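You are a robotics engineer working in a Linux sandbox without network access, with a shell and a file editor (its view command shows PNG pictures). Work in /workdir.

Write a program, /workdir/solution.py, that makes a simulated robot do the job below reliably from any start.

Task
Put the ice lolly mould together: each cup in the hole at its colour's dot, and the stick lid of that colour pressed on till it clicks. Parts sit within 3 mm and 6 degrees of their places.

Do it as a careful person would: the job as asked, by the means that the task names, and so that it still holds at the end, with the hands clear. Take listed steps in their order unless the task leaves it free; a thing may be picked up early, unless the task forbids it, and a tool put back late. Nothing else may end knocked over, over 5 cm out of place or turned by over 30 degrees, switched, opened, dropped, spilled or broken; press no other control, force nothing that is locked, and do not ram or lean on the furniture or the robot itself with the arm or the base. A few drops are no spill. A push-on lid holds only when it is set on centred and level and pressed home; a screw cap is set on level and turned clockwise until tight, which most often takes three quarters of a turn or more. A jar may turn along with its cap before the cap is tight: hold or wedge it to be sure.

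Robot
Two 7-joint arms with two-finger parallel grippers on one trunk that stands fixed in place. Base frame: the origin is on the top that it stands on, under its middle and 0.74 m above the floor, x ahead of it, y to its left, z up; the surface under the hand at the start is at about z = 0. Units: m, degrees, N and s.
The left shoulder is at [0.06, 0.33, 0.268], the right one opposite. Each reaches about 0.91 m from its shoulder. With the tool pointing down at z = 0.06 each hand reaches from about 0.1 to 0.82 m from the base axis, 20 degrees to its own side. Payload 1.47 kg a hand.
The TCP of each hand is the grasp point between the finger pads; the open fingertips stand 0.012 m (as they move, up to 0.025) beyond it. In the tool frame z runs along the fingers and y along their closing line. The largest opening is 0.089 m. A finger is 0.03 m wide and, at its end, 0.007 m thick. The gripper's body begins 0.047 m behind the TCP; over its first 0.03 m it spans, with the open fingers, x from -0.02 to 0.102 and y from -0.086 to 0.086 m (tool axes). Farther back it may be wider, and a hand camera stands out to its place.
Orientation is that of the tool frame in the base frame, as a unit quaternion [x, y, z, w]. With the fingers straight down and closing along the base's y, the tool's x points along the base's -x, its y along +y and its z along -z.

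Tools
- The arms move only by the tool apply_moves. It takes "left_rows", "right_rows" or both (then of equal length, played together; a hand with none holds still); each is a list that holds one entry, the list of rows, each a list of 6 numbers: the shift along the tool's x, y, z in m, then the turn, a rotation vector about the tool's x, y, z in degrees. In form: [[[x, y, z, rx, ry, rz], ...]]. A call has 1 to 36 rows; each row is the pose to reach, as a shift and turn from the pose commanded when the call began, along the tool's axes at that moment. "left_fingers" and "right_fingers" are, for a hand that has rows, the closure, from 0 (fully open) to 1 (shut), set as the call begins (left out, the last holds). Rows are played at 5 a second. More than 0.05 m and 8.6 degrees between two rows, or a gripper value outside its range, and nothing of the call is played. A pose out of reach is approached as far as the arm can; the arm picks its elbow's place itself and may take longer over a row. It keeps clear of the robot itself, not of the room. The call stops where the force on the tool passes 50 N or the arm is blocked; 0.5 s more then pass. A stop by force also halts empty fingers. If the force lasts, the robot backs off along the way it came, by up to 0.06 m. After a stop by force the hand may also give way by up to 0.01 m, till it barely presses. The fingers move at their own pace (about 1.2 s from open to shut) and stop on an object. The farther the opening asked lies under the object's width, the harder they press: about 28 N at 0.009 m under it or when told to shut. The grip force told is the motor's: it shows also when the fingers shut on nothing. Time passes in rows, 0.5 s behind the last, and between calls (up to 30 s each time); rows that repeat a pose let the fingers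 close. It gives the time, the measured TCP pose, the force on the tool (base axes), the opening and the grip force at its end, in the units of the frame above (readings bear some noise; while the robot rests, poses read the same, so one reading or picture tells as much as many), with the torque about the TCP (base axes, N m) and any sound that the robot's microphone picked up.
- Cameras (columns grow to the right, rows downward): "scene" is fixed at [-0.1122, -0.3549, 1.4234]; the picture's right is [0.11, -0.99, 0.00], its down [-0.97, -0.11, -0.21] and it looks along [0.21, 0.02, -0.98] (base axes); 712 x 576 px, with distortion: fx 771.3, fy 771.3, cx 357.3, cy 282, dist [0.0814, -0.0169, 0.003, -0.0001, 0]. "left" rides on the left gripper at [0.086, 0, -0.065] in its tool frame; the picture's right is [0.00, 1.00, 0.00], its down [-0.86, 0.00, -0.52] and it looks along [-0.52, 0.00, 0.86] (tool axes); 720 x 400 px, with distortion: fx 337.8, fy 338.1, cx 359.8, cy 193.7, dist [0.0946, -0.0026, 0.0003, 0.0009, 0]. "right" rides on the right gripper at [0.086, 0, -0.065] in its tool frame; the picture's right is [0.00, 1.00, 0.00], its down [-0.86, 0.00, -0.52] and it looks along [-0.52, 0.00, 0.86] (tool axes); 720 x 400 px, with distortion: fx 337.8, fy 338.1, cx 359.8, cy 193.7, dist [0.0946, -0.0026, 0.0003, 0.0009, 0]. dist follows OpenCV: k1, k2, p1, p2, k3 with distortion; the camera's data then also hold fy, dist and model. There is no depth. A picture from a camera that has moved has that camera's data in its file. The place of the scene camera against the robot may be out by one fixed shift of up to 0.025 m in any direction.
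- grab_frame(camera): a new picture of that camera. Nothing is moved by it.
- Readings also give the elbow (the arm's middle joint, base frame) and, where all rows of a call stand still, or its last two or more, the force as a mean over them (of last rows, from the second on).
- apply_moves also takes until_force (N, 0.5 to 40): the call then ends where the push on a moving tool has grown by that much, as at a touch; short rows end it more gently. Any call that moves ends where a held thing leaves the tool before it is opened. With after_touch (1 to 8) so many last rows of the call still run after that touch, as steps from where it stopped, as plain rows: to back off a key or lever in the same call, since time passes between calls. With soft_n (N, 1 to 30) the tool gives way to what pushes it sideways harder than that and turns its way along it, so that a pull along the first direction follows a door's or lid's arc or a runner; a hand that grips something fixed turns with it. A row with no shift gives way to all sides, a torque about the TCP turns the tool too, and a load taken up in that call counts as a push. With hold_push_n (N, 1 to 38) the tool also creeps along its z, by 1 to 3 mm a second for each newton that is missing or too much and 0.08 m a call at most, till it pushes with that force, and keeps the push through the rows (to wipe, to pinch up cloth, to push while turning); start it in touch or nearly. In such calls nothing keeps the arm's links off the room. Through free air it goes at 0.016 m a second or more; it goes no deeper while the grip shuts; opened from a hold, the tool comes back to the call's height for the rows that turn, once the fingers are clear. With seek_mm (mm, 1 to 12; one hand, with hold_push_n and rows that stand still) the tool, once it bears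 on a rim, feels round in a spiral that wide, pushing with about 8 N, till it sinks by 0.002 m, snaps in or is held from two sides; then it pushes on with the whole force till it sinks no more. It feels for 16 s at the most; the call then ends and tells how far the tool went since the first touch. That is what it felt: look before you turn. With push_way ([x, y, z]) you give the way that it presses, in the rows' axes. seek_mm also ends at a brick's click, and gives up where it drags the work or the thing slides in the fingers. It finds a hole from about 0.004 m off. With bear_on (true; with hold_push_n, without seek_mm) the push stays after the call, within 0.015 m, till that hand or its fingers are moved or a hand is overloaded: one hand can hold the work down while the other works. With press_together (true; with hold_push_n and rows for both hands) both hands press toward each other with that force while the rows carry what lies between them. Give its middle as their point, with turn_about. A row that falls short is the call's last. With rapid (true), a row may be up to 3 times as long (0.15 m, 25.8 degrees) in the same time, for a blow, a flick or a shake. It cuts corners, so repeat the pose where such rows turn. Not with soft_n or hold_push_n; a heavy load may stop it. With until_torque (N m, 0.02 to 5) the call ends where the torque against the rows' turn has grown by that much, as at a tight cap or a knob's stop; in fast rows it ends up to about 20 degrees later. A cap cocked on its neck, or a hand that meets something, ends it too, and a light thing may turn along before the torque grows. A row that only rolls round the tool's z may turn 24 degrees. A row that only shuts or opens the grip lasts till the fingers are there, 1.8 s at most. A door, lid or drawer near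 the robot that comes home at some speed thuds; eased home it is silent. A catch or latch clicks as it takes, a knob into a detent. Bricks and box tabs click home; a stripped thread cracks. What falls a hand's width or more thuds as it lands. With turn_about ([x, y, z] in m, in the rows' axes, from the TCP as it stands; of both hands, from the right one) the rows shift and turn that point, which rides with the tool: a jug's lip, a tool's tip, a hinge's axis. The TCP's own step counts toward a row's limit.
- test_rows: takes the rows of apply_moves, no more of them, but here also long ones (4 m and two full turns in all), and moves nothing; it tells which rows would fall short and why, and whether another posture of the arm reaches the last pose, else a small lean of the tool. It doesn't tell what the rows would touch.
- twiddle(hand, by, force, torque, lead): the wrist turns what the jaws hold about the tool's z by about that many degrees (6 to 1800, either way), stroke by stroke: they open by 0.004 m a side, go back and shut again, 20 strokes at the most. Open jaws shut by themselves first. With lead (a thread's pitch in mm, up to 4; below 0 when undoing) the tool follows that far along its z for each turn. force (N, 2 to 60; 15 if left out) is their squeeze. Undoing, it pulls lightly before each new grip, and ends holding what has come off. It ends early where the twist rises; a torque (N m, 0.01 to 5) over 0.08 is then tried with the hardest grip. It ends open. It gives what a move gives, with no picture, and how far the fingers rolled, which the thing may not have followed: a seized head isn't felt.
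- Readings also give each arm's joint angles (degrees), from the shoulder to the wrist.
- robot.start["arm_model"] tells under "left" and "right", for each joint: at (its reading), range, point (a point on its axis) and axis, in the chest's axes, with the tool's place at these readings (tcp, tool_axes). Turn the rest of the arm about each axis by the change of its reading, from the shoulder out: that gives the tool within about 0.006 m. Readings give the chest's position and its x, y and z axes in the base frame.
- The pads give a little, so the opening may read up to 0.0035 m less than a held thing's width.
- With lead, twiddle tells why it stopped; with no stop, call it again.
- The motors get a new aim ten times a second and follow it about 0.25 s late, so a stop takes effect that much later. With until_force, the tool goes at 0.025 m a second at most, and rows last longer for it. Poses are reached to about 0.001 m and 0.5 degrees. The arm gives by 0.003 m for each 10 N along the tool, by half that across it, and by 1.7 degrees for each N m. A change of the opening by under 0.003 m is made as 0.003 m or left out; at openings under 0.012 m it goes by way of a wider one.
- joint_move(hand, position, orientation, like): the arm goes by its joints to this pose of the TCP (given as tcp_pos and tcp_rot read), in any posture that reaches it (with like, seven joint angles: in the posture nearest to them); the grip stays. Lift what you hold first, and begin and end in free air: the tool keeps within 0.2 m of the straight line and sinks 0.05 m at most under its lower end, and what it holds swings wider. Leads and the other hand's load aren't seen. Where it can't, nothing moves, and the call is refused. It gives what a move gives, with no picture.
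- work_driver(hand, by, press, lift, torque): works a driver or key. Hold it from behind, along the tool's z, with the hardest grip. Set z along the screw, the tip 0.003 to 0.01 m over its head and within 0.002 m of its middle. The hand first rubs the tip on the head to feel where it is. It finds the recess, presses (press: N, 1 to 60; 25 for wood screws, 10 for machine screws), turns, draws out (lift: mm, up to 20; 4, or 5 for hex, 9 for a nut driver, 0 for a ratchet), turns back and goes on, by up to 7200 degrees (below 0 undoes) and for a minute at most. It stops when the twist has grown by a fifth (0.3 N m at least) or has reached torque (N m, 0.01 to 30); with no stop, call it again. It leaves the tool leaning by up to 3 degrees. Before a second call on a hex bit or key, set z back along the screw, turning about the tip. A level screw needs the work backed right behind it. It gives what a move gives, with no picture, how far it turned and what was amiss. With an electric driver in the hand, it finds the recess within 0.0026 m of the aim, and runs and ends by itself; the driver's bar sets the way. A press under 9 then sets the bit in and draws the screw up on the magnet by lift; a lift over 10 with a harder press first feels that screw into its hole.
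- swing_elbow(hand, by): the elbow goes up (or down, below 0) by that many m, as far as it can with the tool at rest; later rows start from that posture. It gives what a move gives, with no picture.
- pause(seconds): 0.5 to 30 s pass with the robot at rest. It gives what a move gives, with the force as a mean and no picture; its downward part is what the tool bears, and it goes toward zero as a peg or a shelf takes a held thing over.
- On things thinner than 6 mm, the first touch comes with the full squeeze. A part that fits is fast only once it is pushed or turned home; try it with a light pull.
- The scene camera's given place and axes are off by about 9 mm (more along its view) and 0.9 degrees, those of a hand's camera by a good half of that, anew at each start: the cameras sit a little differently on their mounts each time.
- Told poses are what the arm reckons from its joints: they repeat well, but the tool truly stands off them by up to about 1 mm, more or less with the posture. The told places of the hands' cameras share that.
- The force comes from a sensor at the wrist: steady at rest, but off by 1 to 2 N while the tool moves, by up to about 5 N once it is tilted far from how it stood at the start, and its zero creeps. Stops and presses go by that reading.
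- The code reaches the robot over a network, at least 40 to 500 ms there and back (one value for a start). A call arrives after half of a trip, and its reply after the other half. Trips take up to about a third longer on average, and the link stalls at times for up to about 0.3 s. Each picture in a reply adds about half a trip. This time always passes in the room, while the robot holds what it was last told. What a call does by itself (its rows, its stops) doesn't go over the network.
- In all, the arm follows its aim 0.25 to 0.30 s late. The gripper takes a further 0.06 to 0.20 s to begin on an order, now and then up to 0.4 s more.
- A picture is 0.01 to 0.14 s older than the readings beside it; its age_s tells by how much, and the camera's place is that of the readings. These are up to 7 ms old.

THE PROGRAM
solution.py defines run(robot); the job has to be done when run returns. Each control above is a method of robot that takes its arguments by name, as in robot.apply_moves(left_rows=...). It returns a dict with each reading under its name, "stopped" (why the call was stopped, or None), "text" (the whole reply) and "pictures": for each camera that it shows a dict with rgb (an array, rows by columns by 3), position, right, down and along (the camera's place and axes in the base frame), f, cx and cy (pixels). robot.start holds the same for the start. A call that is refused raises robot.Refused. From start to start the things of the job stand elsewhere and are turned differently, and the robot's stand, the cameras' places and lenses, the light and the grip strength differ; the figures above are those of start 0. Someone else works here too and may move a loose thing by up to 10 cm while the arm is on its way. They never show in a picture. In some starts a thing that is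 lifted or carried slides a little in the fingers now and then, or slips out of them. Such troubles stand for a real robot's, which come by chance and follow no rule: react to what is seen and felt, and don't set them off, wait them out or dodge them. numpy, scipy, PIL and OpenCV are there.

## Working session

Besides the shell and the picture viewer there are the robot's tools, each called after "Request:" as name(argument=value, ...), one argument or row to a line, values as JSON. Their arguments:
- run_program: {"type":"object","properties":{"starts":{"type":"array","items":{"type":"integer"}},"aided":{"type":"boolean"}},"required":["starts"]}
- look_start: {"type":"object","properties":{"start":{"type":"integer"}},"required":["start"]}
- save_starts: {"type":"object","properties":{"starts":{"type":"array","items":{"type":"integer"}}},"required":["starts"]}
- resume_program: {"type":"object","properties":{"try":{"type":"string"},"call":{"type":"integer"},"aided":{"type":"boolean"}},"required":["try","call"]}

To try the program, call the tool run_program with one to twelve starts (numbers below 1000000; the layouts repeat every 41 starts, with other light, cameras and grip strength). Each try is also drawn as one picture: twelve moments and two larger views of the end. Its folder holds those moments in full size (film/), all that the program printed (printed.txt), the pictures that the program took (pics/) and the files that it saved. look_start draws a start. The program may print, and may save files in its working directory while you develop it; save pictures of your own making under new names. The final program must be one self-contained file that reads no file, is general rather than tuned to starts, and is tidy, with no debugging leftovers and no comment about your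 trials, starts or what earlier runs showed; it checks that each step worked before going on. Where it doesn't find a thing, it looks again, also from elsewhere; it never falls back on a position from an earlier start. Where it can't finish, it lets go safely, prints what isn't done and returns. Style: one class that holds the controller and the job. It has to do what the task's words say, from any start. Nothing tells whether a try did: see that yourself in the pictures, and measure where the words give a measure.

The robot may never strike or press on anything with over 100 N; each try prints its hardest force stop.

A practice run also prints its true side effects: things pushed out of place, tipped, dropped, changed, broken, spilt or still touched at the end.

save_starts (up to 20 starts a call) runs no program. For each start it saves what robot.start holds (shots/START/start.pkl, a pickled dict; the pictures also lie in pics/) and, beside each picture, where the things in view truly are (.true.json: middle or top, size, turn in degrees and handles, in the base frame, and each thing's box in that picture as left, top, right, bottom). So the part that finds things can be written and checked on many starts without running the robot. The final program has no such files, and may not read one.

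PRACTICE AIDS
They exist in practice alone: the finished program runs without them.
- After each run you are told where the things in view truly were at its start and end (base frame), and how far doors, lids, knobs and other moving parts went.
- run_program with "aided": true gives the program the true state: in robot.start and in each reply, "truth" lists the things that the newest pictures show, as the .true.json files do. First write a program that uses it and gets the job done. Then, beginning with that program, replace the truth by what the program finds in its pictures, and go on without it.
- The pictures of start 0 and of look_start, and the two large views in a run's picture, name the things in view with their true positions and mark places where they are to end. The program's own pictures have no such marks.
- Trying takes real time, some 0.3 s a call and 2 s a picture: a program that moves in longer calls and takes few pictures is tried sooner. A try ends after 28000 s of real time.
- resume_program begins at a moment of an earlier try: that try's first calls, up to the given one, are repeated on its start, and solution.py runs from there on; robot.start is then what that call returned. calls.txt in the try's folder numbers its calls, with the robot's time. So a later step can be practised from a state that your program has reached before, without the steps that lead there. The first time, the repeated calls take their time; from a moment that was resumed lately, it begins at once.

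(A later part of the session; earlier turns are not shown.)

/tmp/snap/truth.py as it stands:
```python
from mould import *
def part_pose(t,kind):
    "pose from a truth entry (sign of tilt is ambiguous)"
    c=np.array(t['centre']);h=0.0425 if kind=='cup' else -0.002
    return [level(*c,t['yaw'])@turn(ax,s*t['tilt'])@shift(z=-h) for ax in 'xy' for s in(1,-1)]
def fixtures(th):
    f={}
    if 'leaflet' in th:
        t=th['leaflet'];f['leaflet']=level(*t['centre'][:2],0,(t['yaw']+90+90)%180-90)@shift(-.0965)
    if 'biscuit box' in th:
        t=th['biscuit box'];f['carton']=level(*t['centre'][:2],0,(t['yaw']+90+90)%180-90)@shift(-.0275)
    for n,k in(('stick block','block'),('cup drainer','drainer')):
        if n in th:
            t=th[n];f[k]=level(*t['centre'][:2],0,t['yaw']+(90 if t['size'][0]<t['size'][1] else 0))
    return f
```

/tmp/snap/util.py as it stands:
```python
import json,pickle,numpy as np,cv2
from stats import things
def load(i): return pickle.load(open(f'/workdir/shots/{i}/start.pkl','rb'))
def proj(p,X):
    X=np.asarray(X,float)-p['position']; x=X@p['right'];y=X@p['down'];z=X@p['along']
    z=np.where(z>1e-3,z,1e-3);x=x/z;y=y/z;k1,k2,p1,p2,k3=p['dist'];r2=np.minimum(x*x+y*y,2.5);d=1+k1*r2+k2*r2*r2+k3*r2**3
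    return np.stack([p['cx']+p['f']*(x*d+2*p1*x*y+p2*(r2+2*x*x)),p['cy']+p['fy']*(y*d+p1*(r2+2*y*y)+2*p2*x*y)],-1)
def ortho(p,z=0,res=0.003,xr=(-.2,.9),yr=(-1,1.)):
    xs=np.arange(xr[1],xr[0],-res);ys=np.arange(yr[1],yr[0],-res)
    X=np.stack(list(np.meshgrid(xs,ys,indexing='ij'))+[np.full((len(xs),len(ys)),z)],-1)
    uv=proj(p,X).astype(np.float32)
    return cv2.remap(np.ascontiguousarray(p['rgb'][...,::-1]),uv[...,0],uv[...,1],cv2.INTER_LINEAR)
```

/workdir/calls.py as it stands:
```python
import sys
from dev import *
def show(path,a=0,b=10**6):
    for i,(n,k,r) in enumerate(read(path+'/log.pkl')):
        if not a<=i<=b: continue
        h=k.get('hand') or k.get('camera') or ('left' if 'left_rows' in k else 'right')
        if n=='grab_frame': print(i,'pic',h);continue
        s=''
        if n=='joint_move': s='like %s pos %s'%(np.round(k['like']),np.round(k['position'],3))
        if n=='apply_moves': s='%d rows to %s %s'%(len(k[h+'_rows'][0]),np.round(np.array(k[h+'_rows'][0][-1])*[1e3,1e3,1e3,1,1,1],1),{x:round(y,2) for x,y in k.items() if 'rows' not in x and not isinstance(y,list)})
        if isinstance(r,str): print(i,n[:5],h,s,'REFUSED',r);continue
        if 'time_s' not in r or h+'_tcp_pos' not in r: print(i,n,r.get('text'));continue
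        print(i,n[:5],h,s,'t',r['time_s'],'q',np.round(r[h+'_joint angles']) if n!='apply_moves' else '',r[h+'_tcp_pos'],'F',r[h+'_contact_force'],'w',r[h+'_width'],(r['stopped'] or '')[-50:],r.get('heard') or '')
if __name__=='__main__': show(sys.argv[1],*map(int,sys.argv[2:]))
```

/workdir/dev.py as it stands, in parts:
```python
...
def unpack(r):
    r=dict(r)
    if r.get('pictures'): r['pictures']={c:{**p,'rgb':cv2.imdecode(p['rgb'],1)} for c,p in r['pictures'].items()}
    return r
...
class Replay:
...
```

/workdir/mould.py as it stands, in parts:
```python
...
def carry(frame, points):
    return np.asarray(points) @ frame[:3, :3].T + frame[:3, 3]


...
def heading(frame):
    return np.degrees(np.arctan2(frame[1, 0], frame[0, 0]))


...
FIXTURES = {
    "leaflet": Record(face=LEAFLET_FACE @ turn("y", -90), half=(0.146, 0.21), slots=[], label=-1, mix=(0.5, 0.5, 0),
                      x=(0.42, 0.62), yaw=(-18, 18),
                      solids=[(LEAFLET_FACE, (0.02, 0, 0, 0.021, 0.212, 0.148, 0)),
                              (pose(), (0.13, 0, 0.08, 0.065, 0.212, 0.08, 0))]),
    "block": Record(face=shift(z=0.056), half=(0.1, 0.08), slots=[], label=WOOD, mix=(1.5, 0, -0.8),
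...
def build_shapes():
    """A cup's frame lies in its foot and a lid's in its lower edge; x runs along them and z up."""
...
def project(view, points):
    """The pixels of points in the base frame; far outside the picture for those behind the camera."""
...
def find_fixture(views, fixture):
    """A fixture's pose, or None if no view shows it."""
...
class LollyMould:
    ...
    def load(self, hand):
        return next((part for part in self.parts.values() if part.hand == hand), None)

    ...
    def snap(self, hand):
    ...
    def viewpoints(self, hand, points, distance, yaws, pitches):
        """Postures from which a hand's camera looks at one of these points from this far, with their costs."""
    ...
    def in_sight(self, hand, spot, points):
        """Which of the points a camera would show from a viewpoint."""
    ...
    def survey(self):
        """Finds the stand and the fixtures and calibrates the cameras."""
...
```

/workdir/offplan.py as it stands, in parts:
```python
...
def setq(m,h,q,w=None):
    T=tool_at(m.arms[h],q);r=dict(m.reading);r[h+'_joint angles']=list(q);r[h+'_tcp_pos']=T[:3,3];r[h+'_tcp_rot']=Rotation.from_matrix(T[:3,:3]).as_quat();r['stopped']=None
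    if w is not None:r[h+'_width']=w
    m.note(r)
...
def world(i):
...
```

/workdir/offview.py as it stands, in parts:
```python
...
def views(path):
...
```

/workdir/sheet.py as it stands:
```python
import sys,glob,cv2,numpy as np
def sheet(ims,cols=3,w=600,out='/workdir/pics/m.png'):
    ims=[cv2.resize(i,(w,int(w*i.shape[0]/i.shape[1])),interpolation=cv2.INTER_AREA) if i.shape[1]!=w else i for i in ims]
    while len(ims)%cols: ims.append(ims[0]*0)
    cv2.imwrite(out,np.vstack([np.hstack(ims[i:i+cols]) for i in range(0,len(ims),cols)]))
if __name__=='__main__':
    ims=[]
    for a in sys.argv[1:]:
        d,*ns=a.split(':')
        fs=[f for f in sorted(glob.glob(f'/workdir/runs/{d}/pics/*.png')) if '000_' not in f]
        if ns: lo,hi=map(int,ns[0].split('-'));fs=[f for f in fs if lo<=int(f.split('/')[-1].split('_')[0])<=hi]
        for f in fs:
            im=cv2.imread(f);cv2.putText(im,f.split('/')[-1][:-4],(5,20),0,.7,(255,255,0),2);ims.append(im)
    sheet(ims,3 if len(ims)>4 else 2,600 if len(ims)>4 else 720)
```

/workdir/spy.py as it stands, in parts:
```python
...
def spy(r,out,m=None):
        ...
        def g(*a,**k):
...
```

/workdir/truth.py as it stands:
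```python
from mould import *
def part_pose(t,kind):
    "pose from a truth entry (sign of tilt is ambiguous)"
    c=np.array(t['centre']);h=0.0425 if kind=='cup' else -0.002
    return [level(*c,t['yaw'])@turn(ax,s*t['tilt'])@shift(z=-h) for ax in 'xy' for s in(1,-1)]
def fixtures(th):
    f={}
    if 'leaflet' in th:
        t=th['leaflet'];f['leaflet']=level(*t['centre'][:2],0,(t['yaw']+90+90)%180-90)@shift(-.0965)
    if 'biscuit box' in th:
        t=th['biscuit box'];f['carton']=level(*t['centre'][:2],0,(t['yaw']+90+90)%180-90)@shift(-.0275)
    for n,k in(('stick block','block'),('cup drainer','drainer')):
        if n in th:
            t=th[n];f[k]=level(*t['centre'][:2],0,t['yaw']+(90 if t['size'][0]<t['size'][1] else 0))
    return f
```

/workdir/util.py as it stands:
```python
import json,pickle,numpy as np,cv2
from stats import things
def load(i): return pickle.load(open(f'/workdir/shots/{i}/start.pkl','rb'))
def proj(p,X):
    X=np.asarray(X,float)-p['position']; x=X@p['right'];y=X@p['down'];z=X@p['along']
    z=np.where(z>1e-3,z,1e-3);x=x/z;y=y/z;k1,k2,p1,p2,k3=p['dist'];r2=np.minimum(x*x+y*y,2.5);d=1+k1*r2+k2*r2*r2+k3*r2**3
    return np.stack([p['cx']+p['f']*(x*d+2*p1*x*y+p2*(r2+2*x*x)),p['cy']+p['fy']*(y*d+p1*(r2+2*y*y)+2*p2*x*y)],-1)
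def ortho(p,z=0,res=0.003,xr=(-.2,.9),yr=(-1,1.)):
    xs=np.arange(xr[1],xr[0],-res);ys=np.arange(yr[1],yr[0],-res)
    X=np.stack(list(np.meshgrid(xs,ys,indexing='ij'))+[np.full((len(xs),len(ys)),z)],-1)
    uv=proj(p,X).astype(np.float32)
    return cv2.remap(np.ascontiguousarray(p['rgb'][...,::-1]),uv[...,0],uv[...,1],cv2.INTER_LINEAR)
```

Request:
run_program(
  starts=[12,13,15,16,19,21],
  aided=true,
)

```text
start 12: the program ran to its end; ended at 915 s after 506 calls; force stops 0; side effects: none; picture: runs/022_start12/film.png
truly, at the start (base frame, m): lolly stand middle [0.205, 0.022, 0.033], turned 167.0 degrees; red lolly cup middle [0.242, 0.201, 0.043], turned 35.0 degrees; yellow lolly cup middle [0.406, 0.463, 0.043], turned 160.0 degrees; blue lolly cup middle [0.497, 0.322, 0.043], turned -66.0 degrees; green lolly cup middle [0.339, 0.174, 0.043], turned -143.0 degrees; purple lolly cup middle [0.34, 0.363, 0.048], turned -90.0 degrees; orange lolly cup middle [0.27, 0.277, 0.048], turned -90.0 degrees; red stick lid middle [0.442, 0.002, 0.02], turned -74.0 degrees; yellow stick lid middle [0.308, -0.309, 0.054], turned 121.0 degrees; blue stick lid middle [0.169, -0.173, 0.02], turned -51.0 degrees; green stick lid middle [0.324, -0.171, 0.054], turned -118.0 degrees; purple stick lid middle [0.408, -0.312, 0.054], turned -118.0 degrees; orange stick lid middle [0.386, -0.204, 0.054], turned -118.0 degrees; stick block middle [0.366, -0.242, 0.028], turned -118.0 degrees; leaflet middle [0.65, 0.153, 0.133], turned -88.0 degrees; cup drainer middle [0.34, 0.32, 0.012], turned -90.0 degrees
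truly, at the end (base frame, m): lolly stand middle [0.205, 0.022, 0.033], turned 167.0 degrees; red lolly cup middle [0.264, -0.025, 0.054], turned 167.0 degrees; yellow lolly cup middle [0.198, -0.01, 0.054], turned 167.0 degrees; blue lolly cup middle [0.132, 0.006, 0.054], turned 168.0 degrees; green lolly cup middle [0.278, 0.036, 0.054], turned 167.0 degrees; purple lolly cup middle [0.212, 0.051, 0.054], turned -13.0 degrees; orange lolly cup middle [0.145, 0.066, 0.054], turned -13.0 degrees; red stick lid middle [0.264, -0.025, 0.087], turned -12.0 degrees; yellow stick lid middle [0.198, -0.01, 0.087], turned -13.0 degrees; blue stick lid middle [0.132, 0.006, 0.087], turned 168.0 degrees; green stick lid middle [0.278, 0.036, 0.087], turned -12.0 degrees; purple stick lid middle [0.212, 0.051, 0.087], turned 168.0 degrees; orange stick lid middle [0.145, 0.066, 0.087], turned -13.0 degrees
The mould is put together.
real 1190 (robot 1055) sim 915 calls 506

start 13: the program ran to its end; ended at 1167 s after 558 calls; force stops 0; side effects: none; picture: runs/022_start13/film.png
truly, at the start (base frame, m): lolly stand middle [0.236, -0.062, 0.033], turned -60.0 degrees; red lolly cup middle [0.34, 0.177, 0.048], turned -90.0 degrees; yellow lolly cup middle [0.218, 0.243, 0.043], turned 25.0 degrees; blue lolly cup middle [0.314, 0.386, 0.043], turned -150.0 degrees; green lolly cup middle [0.462, 0.1, 0.043], turned -171.0 degrees; purple lolly cup middle [0.34, 0.263, 0.048], turned -90.0 degrees; orange lolly cup middle [0.128, 0.112, 0.043], turned 31.0 degrees; red stick lid middle [0.491, -0.304, 0.02], turned -46.0 degrees; yellow stick lid middle [0.34, -0.436, 0.02], turned -140.0 degrees; blue stick lid middle [0.225, -0.336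, 0.054], turned -92.0 degrees; green stick lid middle [0.229, -0.25, 0.054], turned -92.0 degrees; purple stick lid middle [0.505, -0.401, 0.02], turned 62.0 degrees; orange stick lid middle [0.299, -0.253, 0.054], turned -92.0 degrees; cup drainer middle [0.34, 0.22, 0.012], turned -90.0 degrees; leaflet middle [0.627, -0.032, 0.133], turned -91.0 degrees; stick block middle [0.297, -0.296, 0.028], turned -92.0 degrees
truly, at the end (base frame, m): lolly stand middle [0.236, -0.062, 0.033], turned -60.0 degrees; red lolly cup middle [0.229, 0.014, 0.054], turned -60.0 degrees; yellow lolly cup middle [0.262, -0.046, 0.054], turned 120.0 degrees; blue lolly cup middle [0.296, -0.106, 0.054], turned 120.0 degrees; green lolly cup middle [0.175, -0.019, 0.054], turned 120.0 degrees; purple lolly cup middle [0.209, -0.076, 0.054], turned -60.0 degrees; orange lolly cup middle [0.243, -0.136, 0.054], turned -59.0 degrees; red stick lid middle [0.229, 0.014, 0.087], turned -59.0 degrees; yellow stick lid middle [0.262, -0.046, 0.087], turned -59.0 degrees; blue stick lid middle [0.296, -0.106, 0.087], turned -60.0 degrees; green stick lid middle [0.175, -0.019, 0.087], turned -60.0 degrees; purple stick lid middle [0.209, -0.076, 0.087], turned 120.0 degrees; orange stick lid middle [0.243, -0.136, 0.087], turned -60.0 degrees
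the yellow cup is no longer where it was
The mould is put together.
real 1457 (robot 1311) sim 1167 calls 558

start 15: the program ran to its end; ended at 83 s after 55 calls; force stops 0; side effects: none; picture: runs/022_start15/film.png
truly, at the start (base frame, m): lolly stand middle [0.408, -0.242, 0.033], turned 0.0 degrees; red lolly cup middle [0.236, -0.229, 0.043], turned 142.0 degrees; yellow lolly cup middle [0.127, -0.004, 0.043], turned 15.0 degrees; blue lolly cup middle [0.41, 0.063, 0.048], turned -90.0 degrees; green lolly cup middle [0.447, -0.088, 0.043], turned -99.0 degrees; purple lolly cup middle [0.34, 0.063, 0.048], turned -90.0 degrees; orange lolly cup middle [0.27, -0.023, 0.048], turned -90.0 degrees; red stick lid middle [0.424, -0.376, 0.02], turned 145.0 degrees; yellow stick lid middle [0.206, -0.76, 0.03], turned 95.0 degrees; blue stick lid middle [0.147, -0.532, 0.054], turned -100.0 degrees; green stick lid middle [0.161, -0.447, 0.054], turned -100.0 degrees; purple stick lid middle [0.513, -0.579, 0.02], turned 51.0 degrees; orange stick lid middle [0.23, -0.459, 0.054], turned -100.0 degrees; leaflet middle [0.646, -0.184, 0.133], turned -94.0 degrees; cup drainer middle [0.34, 0.02, 0.012], turned -90.0 degrees; stick block middle [0.223, -0.501, 0.028], turned -100.0 degrees
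truly, at the end (base frame, m): lolly stand middle [0.408, -0.242, 0.033], turned 0.0 degrees; red lolly cup middle [0.236, -0.229, 0.043], turned 142.0 degrees; yellow lolly cup middle [0.127, -0.004, 0.043], turned 15.0 degrees; blue lolly cup middle [0.41, 0.063, 0.048], turned -90.0 degrees; green lolly cup middle [0.447, -0.088, 0.043], turned -99.0 degrees; purple lolly cup middle [0.34, 0.063, 0.048], turned -90.0 degrees; orange lolly cup middle [0.27, -0.023, 0.048], turned -90.0 degrees; red stick lid middle [0.424, -0.376, 0.02], turned 145.0 degrees; yellow stick lid middle [0.206, -0.76, 0.03], turned 95.0 degrees; blue stick lid middle [0.147, -0.532, 0.054], turned -100.0 degrees; green stick lid middle [0.161, -0.447, 0.054], turned -100.0 degrees; purple stick lid middle [0.513, -0.579, 0.02], turned 51.0 degrees; orange stick lid middle [0.23, -0.459, 0.054], turned -100.0 degrees
the left camera could not be calibrated
Not done: red cup, yellow cup, blue cup, green cup, purple cup, orange cup, red lid, yellow lid, blue lid, green lid, purple lid, orange lid
real 81 (robot 71) sim 83 calls 55

start 16: the program ran to its end; ended at 914 s after 551 calls; force stops 0; side effects: none; picture: runs/022_start16/film.png
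truly, at the start (base frame, m): lolly stand middle [0.299, -0.055, 0.033], turned -112.0 degrees; red lolly cup middle [0.406, 0.11, 0.043], turned 8.0 degrees; yellow lolly cup middle [0.287, 0.278, 0.043], turned 81.0 degrees; blue lolly cup middle [0.473, 0.275, 0.048], turned -93.0 degrees; green lolly cup middle [0.468, 0.189, 0.048], turned -93.0 degrees; purple lolly cup middle [0.403, 0.279, 0.048], turned -93.0 degrees; orange lolly cup middle [0.158, 0.16, 0.043], turned -35.0 degrees; red stick lid middle [0.483, -0.239, 0.02], turned 159.0 degrees; yellow stick lid middle [0.358, -0.443, 0.02], turned 86.0 degrees; blue stick lid middle [0.187, -0.404, 0.02], turned -116.0 degrees; green stick lid middle [0.107, -0.216, 0.02], turned -174.0 degrees; purple stick lid middle [0.468, -0.447, 0.02], turned 175.0 degrees; orange stick lid middle [0.34, -0.257, 0.054], turned -90.0 degrees; stick block middle [0.34, -0.3, 0.028], turned -90.0 degrees; leaflet middle [0.646, -0.072, 0.133], turned -88.0 degrees; cup drainer middle [0.4, 0.236, 0.012], turned -93.0 degrees
truly, at the end (base frame, m): lolly stand middle [0.299, -0.055, 0.033], turned -112.0 degrees; red lolly cup middle [0.352, -0.003, 0.054], turned 68.0 degrees; yellow lolly cup middle [0.327, -0.066, 0.054], turned 66.0 degrees; blue lolly cup middle [0.302, -0.129, 0.054], turned -114.0 degrees; green lolly cup middle [0.295, 0.021, 0.054], turned -112.0 degrees; purple lolly cup middle [0.27, -0.042, 0.054], turned 68.0 degrees; orange lolly cup middle [0.244, -0.105, 0.054], turned 68.0 degrees; red stick lid middle [0.352, -0.003, 0.087], turned 68.0 degrees; yellow stick lid middle [0.327, -0.066, 0.087], turned -113.0 degrees; blue stick lid middle [0.302, -0.129, 0.087], turned -113.0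 degrees; green stick lid middle [0.295, 0.021, 0.087], turned -111.0 degrees; purple stick lid middle [0.27, -0.042, 0.087], turned 69.0 degrees; orange stick lid middle [0.244, -0.105, 0.087], turned 68.0 degrees
The mould is put together.
real 1181 (robot 1044) sim 914 calls 551

start 19: the program ran to its end; ended at 1030 s after 524 calls; force stops 0; side effects: none; picture: runs/022_start19/film.png
truly, at the start (base frame, m): lolly stand middle [0.303, 0.01, 0.033], turned -86.0 degrees; red lolly cup middle [0.302, 0.214, 0.048], turned -94.0 degrees; yellow lolly cup middle [0.205, 0.411, 0.043], turned 163.0 degrees; blue lolly cup middle [0.422, 0.429, 0.043], turned 160.0 degrees; green lolly cup middle [0.491, 0.203, 0.043], turned 73.0 degrees; purple lolly cup middle [0.338, 0.406, 0.043], turned 50.0 degrees; orange lolly cup middle [0.179, 0.253, 0.043], turned 10.0 degrees; red stick lid middle [0.425, -0.113, 0.053], turned -30.0 degrees; yellow stick lid middle [0.431, -0.342, 0.02], turned -92.0 degrees; blue stick lid middle [0.3, -0.353, 0.02], turned -10.0 degrees; green stick lid middle [0.27, -0.157, 0.054], turned -90.0 degrees; purple stick lid middle [0.447, -0.234, 0.054], turned 41.0 degrees; orange stick lid middle [0.34, -0.157, 0.054], turned -90.0 degrees; stick block middle [0.34, -0.2, 0.028], turned -90.0 degrees; cup drainer middle [0.305, 0.257, 0.012], turned -94.0 degrees; leaflet middle [0.651, 0.156, 0.133], turned -94.0 degrees
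truly, at the end (base frame, m): lolly stand middle [0.303, 0.01, 0.033], turned -86.0 degrees; red lolly cup middle [0.328, 0.08, 0.054], turned -86.0 degrees; yellow lolly cup middle [0.333, 0.013, 0.054], turned 93.0 degrees; blue lolly cup middle [0.337, -0.057, 0.054], turned 94.0 degrees; green lolly cup middle [0.267, 0.076, 0.054], turned 94.0 degrees; purple lolly cup middle [0.271, 0.008, 0.054], turned 93.0 degrees; orange lolly cup middle [0.276, -0.059, 0.054], turned 93.0 degrees; red stick lid middle [0.328, 0.08, 0.087], turned 94.0 degrees; yellow stick lid middle [0.333, 0.013, 0.087], turned 94.0 degrees; blue stick lid middle [0.337, -0.057, 0.087], turned -86.0 degrees; green stick lid middle [0.267, 0.076, 0.087], turned 93.0 degrees; purple stick lid middle [0.271, 0.008, 0.087], turned 93.0 degrees; orange stick lid middle [0.276, -0.059, 0.087], turned -86.0 degrees
The mould is put together.
real 1324 (robot 1184) sim 1030 calls 524

start 21: the program ran to its end; ended at 980 s after 549 calls; force stops 0; side effects: none; picture: runs/022_start21/film.png
truly, at the start (base frame, m): lolly stand middle [0.369, 0.238, 0.033], turned 32.0 degrees; red lolly cup middle [0.307, 0.417, 0.048], turned -87.0 degrees; yellow lolly cup middle [0.312, 0.618, 0.043], turned 64.0 degrees; blue lolly cup middle [0.482, 0.533, 0.043], turned -60.0 degrees; green lolly cup middle [0.51, 0.437, 0.043], turned -21.0 degrees; purple lolly cup middle [0.302, 0.503, 0.048], turned -87.0 degrees; orange lolly cup middle [0.237, 0.413, 0.048], turned -87.0 degrees; red stick lid middle [0.433, 0.049, 0.054], turned -94.0 degrees; yellow stick lid middle [0.391, -0.143, 0.02], turned -109.0 degrees; blue stick lid middle [0.146, -0.1, 0.02],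 turned -1.0 degrees; green stick lid middle [0.066, 0.1, 0.02], turned -12.0 degrees; purple stick lid middle [0.428, -0.036, 0.054], turned -94.0 degrees; orange stick lid middle [0.363, 0.054, 0.054], turned -94.0 degrees; cup drainer middle [0.304, 0.46, 0.012], turned -87.0 degrees; stick block middle [0.361, 0.011, 0.028], turned -94.0 degrees; leaflet middle [0.659, 0.274, 0.133], turned -90.0 degrees
truly, at the end (base frame, m): lolly stand middle [0.37, 0.238, 0.033], turned 32.0 degrees; red lolly cup middle [0.296, 0.228, 0.054], turned -149.0 degrees; yellow lolly cup middle [0.352, 0.265, 0.054], turned -147.0 degrees; blue lolly cup middle [0.409, 0.301, 0.054], turned -148.0 degrees; green lolly cup middle [0.328, 0.175, 0.054], turned 32.0 degrees; purple lolly cup middle [0.385, 0.212, 0.054], turned -147.0 degrees; orange lolly cup middle [0.442, 0.248, 0.054], turned -148.0 degrees; red stick lid middle [0.296, 0.228, 0.087], turned 33.0 degrees; yellow stick lid middle [0.352, 0.265, 0.087], turned 35.0 degrees; blue stick lid middle [0.409, 0.301, 0.087], turned 33.0 degrees; green stick lid middle [0.328, 0.175, 0.087], turned -148.0 degrees; purple stick lid middle [0.385, 0.212, 0.087], turned -146.0 degrees; orange stick lid middle [0.442, 0.248, 0.087], turned -149.0 degrees
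the yellow lid has slid in the fingers
The mould is put together.
real 1306 (robot 1168) sim 980 calls 549
```

```bash
cd /workdir && cat runs/022_start15/trace.txt && python calls.py runs/022_start15 28 55 | cut -c1-150 | grep -v joint; for d in runs/022_start{12,13,16,19,21}; do awk '/inject/{printf "\n%s %s", FILENAME, $0; f=1; next} f&&/lower/{printf " %.1f", $(NF-1)=="->"?$NF*1000:$(NF-1)*1000} f&&/press/{printf " P%s%s%s", $8,$9,$10; f=0} /insert/{if(f)printf " RETRY"; f=0}' $d/trace.txt | sed 's/runs.022_//; s/.trace.txt//; s/  */ /g'; done
```

```text
   0    0  survey
  34   52   fit_mount right False [0. 0. 0.]
  52   76   fit_mount right True [-3.7  5.1  4.4]
  55   83   fit_mount left False [0. 0. 0.]
  55   83   fit_mount left False [0. 0. 0.]
  55   83   fit_mount left False [0. 0. 0.]
  55   83  !! survey the left camera could not be calibrated
  55   83  recover
29 pic right
34 pic right
37 pic right
40 pic right
43 pic right
46 pic right
49 pic right
52 pic right

start12 279 542 inject [ 2.9 -1.9] 5.0 5.0 0.4 PF[-1.1.2.]
start12 312 597 inject [3.1 1.5] 5.0 5.0 1.2 PF[2.2.0.]
start12 368 693 inject [ 2.2 -2.7] 6.0 6.0 0.8 PF[2.3.
start12 403 749 inject [2. 2.9] 6.3 6.9 5.5 6.6 0.8 PF[1.4.2.]
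start12 444 815 inject [2.7 2.3] 7.5 7.5 1.6 PF[2.2.3.]
start12 478 869 inject [0.2 3.5] 8.9 9.0 9.0 8.9 3.2 PF[1.3.2.]
start13 254 558 inject [-2.4 -2.5] 4.7 4.6 6.1 1.9 PF[1.2.0.]
start13 349 754 inject [-3.2 -1.3] 7.8 2.6 PF[2.-3.
start13 402 865 inject [ 3.4 -0.7] 10.0 9.9 4.1 PF[3.-4.
start13 437 931 inject [0.7 3.4] 8.6 8.6 9.0 8.8 3.0 PF[0.-1.
start13 495 1048 inject [-3.3 -1.1] 7.3 1.6 PF[1.-3.
start13 533 1122 inject [-0.5 3.5] 7.6 7.3 7.0 7.6 1.6 PF[-1.2.0.]
start16 262 462 inject [-3.4 0.6] 10.8 4.8 PF[1.-2.
start16 314 544 inject [ 2.2 -2.7] 7.6 7.7 5.2 7.6 8.5 2.8 PF[2.-2.
start16 374 637 inject [ 0.1 -3.5] 8.3 7.8 8.3 6.6 7.9 2.3 PF[1.-1.
start16 414 697 inject [ 3.5 -0.5] 7.4 7.5 1.7 PF[1.-2.
start16 469 785 inject [ 0.3 -3.5] 3.8 PF[1.-1.
start16 519 867 inject [ 1.4 -3.2] 8.2 9.1 8.3 8.6 8.2 3.4 PF[2.-2.
start19 265 558 inject [ 1.8 -3. ] 6.8 4.5 PF[4.2.7.]
start19 326 670 inject [-2.7 2.2] 9.6 3.2 PF[2.3.3.]
start19 377 766 inject [ 2.8 -2.1] 2.7 PF[2.-2.
start19 407 822 inject [-3.5 0.3] 8.2 3.2 PF[2.-1.
start19 438 878 inject [-3.2 1.3] 7.1 2.3 PF[1.-3.
start19 473 940 inject [-3.1 -1.6] 7.0 1.7 PF[1.-2.
start19 505 998 inject [3.3 1.1] 5.4 5.2 -0.5 PF[0.0.0.]
start21 255 488 inject [-2.7 2.3] 7.9 3.0 PF[2.0.3.]
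start21 306 576 inject [-3.5 -0.2] 8.3 5.3 8.1 8.3 8.1 8.2 7.9 8.0 PF[5.-1.
start21 358 660 inject [2.2 2.7] 9.0 8.8 5.8 PF[1.-1.
start21 393 718 inject [1.2 3.3] 8.1 8.5 6.6 8.2 2.3 PF[1.1.5.]
start21 435 789 inject [-0.2 3.5] 8.4 8.6 8.1 8.2 3.1 PF[3.-1.
start21 474 855 inject [2.5 2.5] 7.7 7.7 1.9 PF[1.-0.
start21 525 946 inject [ 2.4 -2.5] 3.0 PF[2.3.6.]
```

```bash
cd /workdir && awk '$1>=306 && $1<=360' runs/022_start21/trace.txt | cut -c1-140 | grep -E "press|let_go|!!|insert|hand_over|work_on|track_load" ; cat > offcal.py <<'E'
from offplan import *
def spots(m,hand,distance,pitches):
    dots = carry(m.stand, DOTS)
    aims = dots.mean(0) + 0.1 * np.array([(0, 0, 0), (1, 0, 0), (-1, 0, 0), (0, 1, 0), (0, -1, 0)])
    S=m.viewpoints(hand, aims, distance, range(-180, 180, 30), pitches)
    return len(S),sum(m.in_sight(hand, s, dots).sum() >= 5 for s in S)
for i in map(int,sys.argv[1:]):
    m=world(i)
    for p in m.parts.values(): p.pose=None
    m.fixtures={k:v for k,v in m.fixtures.items() if k=='leaflet'}
    for h in HANDS: setq(m,h,PARKED[h],0.089)
    R={h:[spots(m,h,d,p) for d,p in ((.24,(28,0)),(.28,(28,0)),(.24,(45,)),(.33,(45,28)),(.4,(45,28)))] for h in HANDS}
    if min(R[h][0][1] for h in HANDS)<25: print(i,m.stand[:2,3],R,flush=True)
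E
(timeout 550 python offcal.py $(seq 0 20) & timeout 550 python offcal.py $(seq 21 40); wait)
```

```text
 336  619    press yellow lid clicks 1 F[ 5. -1.  5.] e[-3.1 -1.2 -7.7] t1/10 y1
 340  624    track_load yellow lid SLID n58 0.87 off [ 3.2 -5.1] ry-11 e[1.4 1.8 4.6] t11/10 y-0
 340  624   hand_over yellow lid
 347  637    track_load yellow lid SLID n164 0.92 off [-7.8 -0.3] ry10 e[ 0.1  1.  -0.1] t29/29 y-1
 350  644   !! hand_over yellow lid the yellow lid has slid in the fingers
 355  651    track_load yellow lid same n63 0.85 off [-8.9 -0.7] ry10 e[-0.4  1.   0.9] t0/0 y-1
 355  651   insert yellow lid
 357  656     track_load yellow lid SLID n42 0.81 off [-6.5  4.3] ry8 e[-1.   0.   0.6] t2/0 y-2
0 [ 0.33 -0.31] {'left': [(33, np.int64(22)), (36, np.int64(28)), (16, np.int64(10)), (33, np.int64(32)), (33, np.int64(33))], 'right': [(104, np.int64(67)), (110, np.int64(90)), (42, np.int64(28)), (106, np.int64(104)), (108, np.int64(108))]}
```

```bash
cd /workdir && cat > /tmp/q.py <<'E'
from spy import *
from sheet import sheet
r=Replay('runs/022_start15/log.pkl');m=spy(r,sys.stdout)
try: m.survey()
except Exception as e: print(e)
print({k:(v[:2,3],heading(v)) for k,v in m.fixtures.items()},m.left_wall,m.stand[:3,3],fixtures(r.truth).get('leaflet'))
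ims=[]
for v in m.views[:4]:
    a=np.clip(v.image,0,255).astype(np.uint8)[...,::-1].copy()
    F=FIXTURES['leaflet']
    for T,c in ((m.fixtures.get('leaflet'),(0,0,255)),(fixtures(r.truth).get('leaflet'),(0,255,0))):
        if T is not None: cv2.polylines(a,[project(v,carry(T@F.face,np.array([(1,1,0),(1,-1,0),(-1,-1,0),(-1,1,0)])*(*F.half,0))).astype(np.int32)],True,c,1)
    ims.append(a)
sheet(ims,2,720)
pickle.dump(m.views[:4],open('/tmp/v15.pkl','wb'))
E
PYTHONPATH=. python /tmp/q.py
```

```text
Traceback (most recent call last):
  File "/tmp/q.py", line 1, in <module>
    from spy import *
  File "/workdir/spy.py", line 2, in <module>
    from dev import *
  File "/workdir/dev.py", line 4, in <module>
    import numpy as np,cv2
ModuleNotFoundError: No module named 'cv2'
```

View /workdir/pics/m.png

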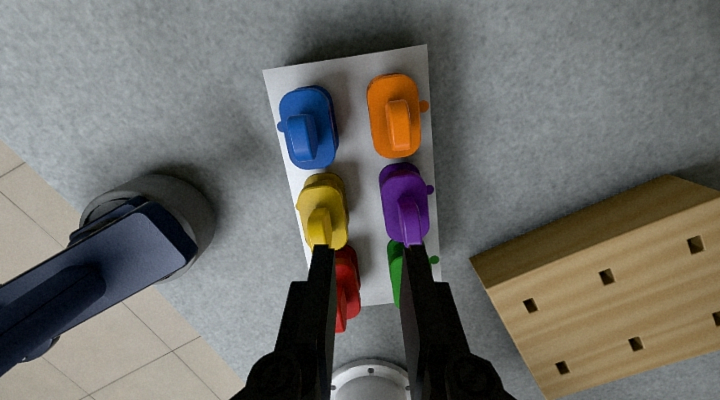

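```bash
cd /workdir && PYTHONPATH=.:$PYTHONPATH python /tmp/q.py
```

```text
   0    0  survey
  34   52   fit_mount right False [0. 0. 0.]
  52   76   fit_mount right True [-3.7  5.1  4.4]
  55   83   fit_mount left False [0. 0. 0.]
  55   83   fit_mount left False [0. 0. 0.]
  55   83   fit_mount left False [0. 0. 0.]
  55   83  !! survey the left camera could not be calibrated
the left camera could not be calibrated
{} 0.5000000000000001 [ 0.4068 -0.2417  0.    ] [[ 0.9976  0.0698  0.      0.5497]
 [-0.0698  0.9976  0.     -0.1773]
 [ 0.      0.      1.      0.    ]
 [ 0.      0.      0.      1.    ]]
```

View /workdir/pics/m.png

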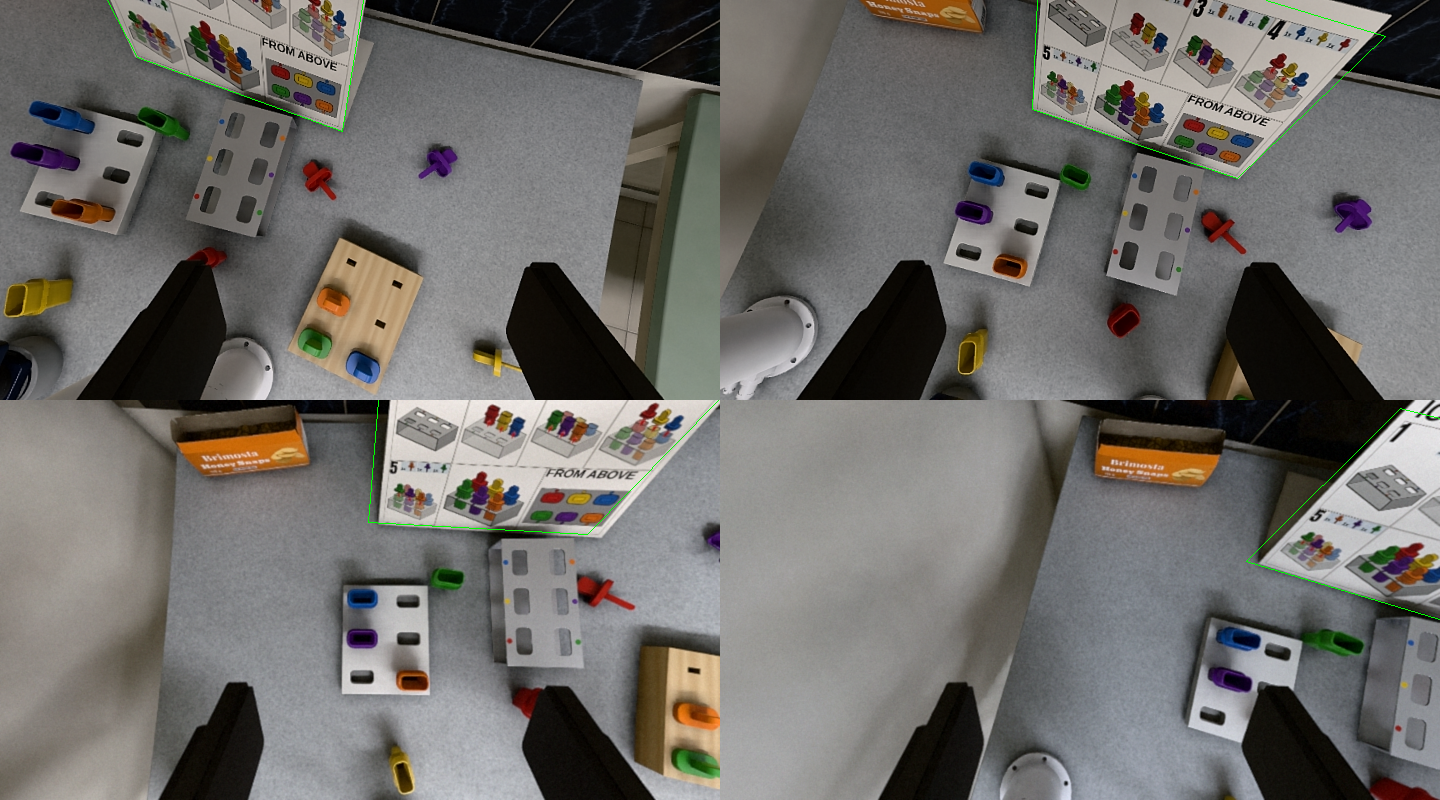

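```bash
cd /workdir && cat > offleaf.py <<'E'
import sys,os,glob
os.environ['OMP_NUM_THREADS']='1';os.environ['OPENBLAS_NUM_THREADS']='1'
from spy import *
import mould
cv2.setNumThreads(1)
def first(path,n):
    out=[]
    with open(path,'rb') as f:
        while len(out)<n:
            try: out.append(pickle.load(f))
            except Exception: break
    return out
def views_of(d,count,shapes=[]):
    L=first(d+'/log.pkl',140);truth={}
    class R: start=L[0][2]
    if not shapes: shapes.append(build_shapes());mould.build_shapes=lambda:shapes[0]
    r=R();m=LollyMould(r)
    for name,kw,x in L:
        if isinstance(x,str): continue
        for t in x.get('truth') or []: truth.setdefault(t['name'],t)
        if name=='grab_frame' and len(m.views)<count: r.grab_frame=lambda camera:unpack(x);m.snap(kw['camera'])
        elif 'left_tcp_pos' in x: m.reading=x
    return m.views,truth
if __name__=='__main__':
    S=[];fs=mould.face_scores
    def spyfs(v,i,f,p,g):
        s=fs(v,i,f,p,g)
        if len(p)==343: S.append(s)
        return s
    mould.face_scores=spyfs
    for d in sorted(glob.glob('runs/01[4-8]_*')+glob.glob('runs/02[02]_*'))[int(sys.argv[1])::2]:
        V,T=views_of(d,4);S.clear();f=mould.find_fixture(V,FIXTURES['leaflet']);t=fixtures(T).get('leaflet')
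        G=[S[k:k+3] for k in range(0,15,3)];g=max(G,key=lambda g:g[2].sum(0).max())
        print(d[5:],None if f is None or t is None else ((f-t)[:2,3]*1e3).round(),'best view',[round(float(s.max()),2) for s in g],'sum',[round(float(s.sum(0).max()),2) for s in g],'others',sorted(round(float(x[2].sum(0).max()),2) for x in G)[::-1][1:3],flush=True)
E
(timeout 550 python offleaf.py 0 & timeout 550 python offleaf.py 1; wait) | sort
```

```text
014_start0 [ 2. -1.] best view [0.75, 0.75, 0.72] sum [2.05, 1.92, 1.74] others [0.94, 0.82]
014_start1 [ 5. -4.] best view [0.66, 0.65, 0.59] sum [1.87, 1.62, 1.4] others [0.78, 0.74]
014_start3 [2. 7.] best view [0.66, 0.66, 0.62] sum [2.15, 1.85, 1.55] others [0.95, 0.77]
014_start5 [1. 4.] best view [0.62, 0.62, 0.56] sum [2.08, 1.88, 1.62] others [1.02, 0.87]Traceback (most recent call last):
  File "/workdir/offleaf.py", line 32, in <module>
    V,T=views_of(d,4);S.clear();f=mould.find_fixture(V,FIXTURES['leaflet']);t=fixtures(T).get('leaflet')
        ~~~~~~~~^^^^^
  File "/workdir/offleaf.py", line 14, in views_of
    L=first(d+'/log.pkl',140);truth={}
  File "/workdir/offleaf.py", line 8, in first
    with open(path,'rb') as f:
         ~~~~^^^^^^^^^^^
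FileNotFoundError: [Errno 2] No such file or directory: 'runs/016_start3/log.pkl'
Traceback (most recent call last):
  File "/workdir/offleaf.py", line 32, in <module>
    V,T=views_of(d,4);S.clear();f=mould.find_fixture(V,FIXTURES['leaflet']);t=fixtures(T).get('leaflet')
        ~~~~~~~~^^^^^
  File "/workdir/offleaf.py", line 14, in views_of
    L=first(d+'/log.pkl',140);truth={}
  File "/workdir/offleaf.py", line 8, in first
    with open(path,'rb') as f:
         ~~~~^^^^^^^^^^^
FileNotFoundError: [Errno 2] No such file or directory: 'runs/015_start3/log.pkl'
```

```bash
cd /workdir && sed -i "s#sorted(glob.glob('runs/01\[4-8\]_\*')+glob.glob('runs/02\[02\]_\*'))#[os.path.dirname(p) for p in sorted(glob.glob('runs/01[78]_*/log.pkl')+glob.glob('runs/02*/log.pkl'))]#" offleaf.py; (timeout 550 python offleaf.py 0 & timeout 550 python offleaf.py 1; wait) | sort
```

```text
017_start0 [ 2. -1.] best view [0.75, 0.79, 0.71] sum [1.98, 1.9, 1.69] others [0.93, 0.86]
017_start1 [ 6. -4.] best view [0.71, 0.7, 0.71] sum [1.87, 1.64, 1.41] others [0.83, 0.69]
017_start3 [2. 7.] best view [0.67, 0.62, 0.61] sum [2.16, 1.87, 1.56] others [0.94, 0.81]
017_start8 [3. 2.] best view [0.78, 0.76, 0.7] sum [2.15, 1.95, 1.58] others [0.85, 0.82]
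018_start17 [4. 1.] best view [0.8, 0.78, 0.75] sum [2.21, 1.96, 1.46] others [1.0, 0.9]
018_start2 [ 4. -4.] best view [0.67, 0.63, 0.57] sum [2.31, 2.16, 1.8] others [1.27, 1.05]
018_start20 [-2.  4.] best view [0.62, 0.63, 0.55] sum [2.15, 1.86, 1.57] others [0.95, 0.75]
018_start27 [11. -3.] best view [0.67, 0.65, 0.62] sum [2.13, 1.98, 1.73] others [0.84, 0.79]
018_start31 [-4. -8.] best view [0.71, 0.72, 0.7] sum [2.15, 1.96, 1.69] others [0.91, 0.81]
020_start14 [20. -1.] best view [0.62, 0.62, 0.51] sum [1.97, 1.56, 1.32] others [0.89, 0.72]
020_start18 [9. 0.] best view [0.62, 0.62, 0.62] sum [1.96, 1.86, 1.67] others [0.79, 0.7]
020_start2 [ 4. -4.] best view [0.67, 0.62, 0.56] sum [2.3, 2.07, 1.75] others [1.25, 1.0]
020_start20 [-2.  4.] best view [0.62, 0.62, 0.56] sum [2.13, 1.88, 1.51] others [0.95, 0.79]
020_start32 [6. 9.] best view [0.83, 0.7, 0.57] sum [1.94, 1.73, 1.6] others [0.87, 0.85]
020_start5 [1. 3.] best view [0.62, 0.62, 0.57] sum [2.05, 1.83, 1.61] others [0.98, 0.81]
022_start12 [-0. -0.] best view [0.71, 0.71, 0.7] sum [2.09, 1.94, 1.84] others [1.03, 0.93]
022_start13 [ 5. -5.] best view [0.67, 0.64, 0.6] sum [2.25, 2.29, 2.01] others [1.22, 1.01]
022_start15 None best view [0.57, 0.56, 0.43] sum [1.36, 1.09, 1.02] others [0.67, 0.65]
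022_start16 [ 4. -5.] best view [0.67, 0.62, 0.57] sum [2.26, 2.07, 1.69] others [0.95, 0.93]
022_start19 [6. 2.] best view [0.63, 0.65, 0.6] sum [1.89, 1.48, 1.15] others [0.98, 0.82]
022_start21 [ 5. -3.] best view [0.64, 0.62, 0.58] sum [1.89, 1.78, 1.67] others [0.72, 0.71]
```

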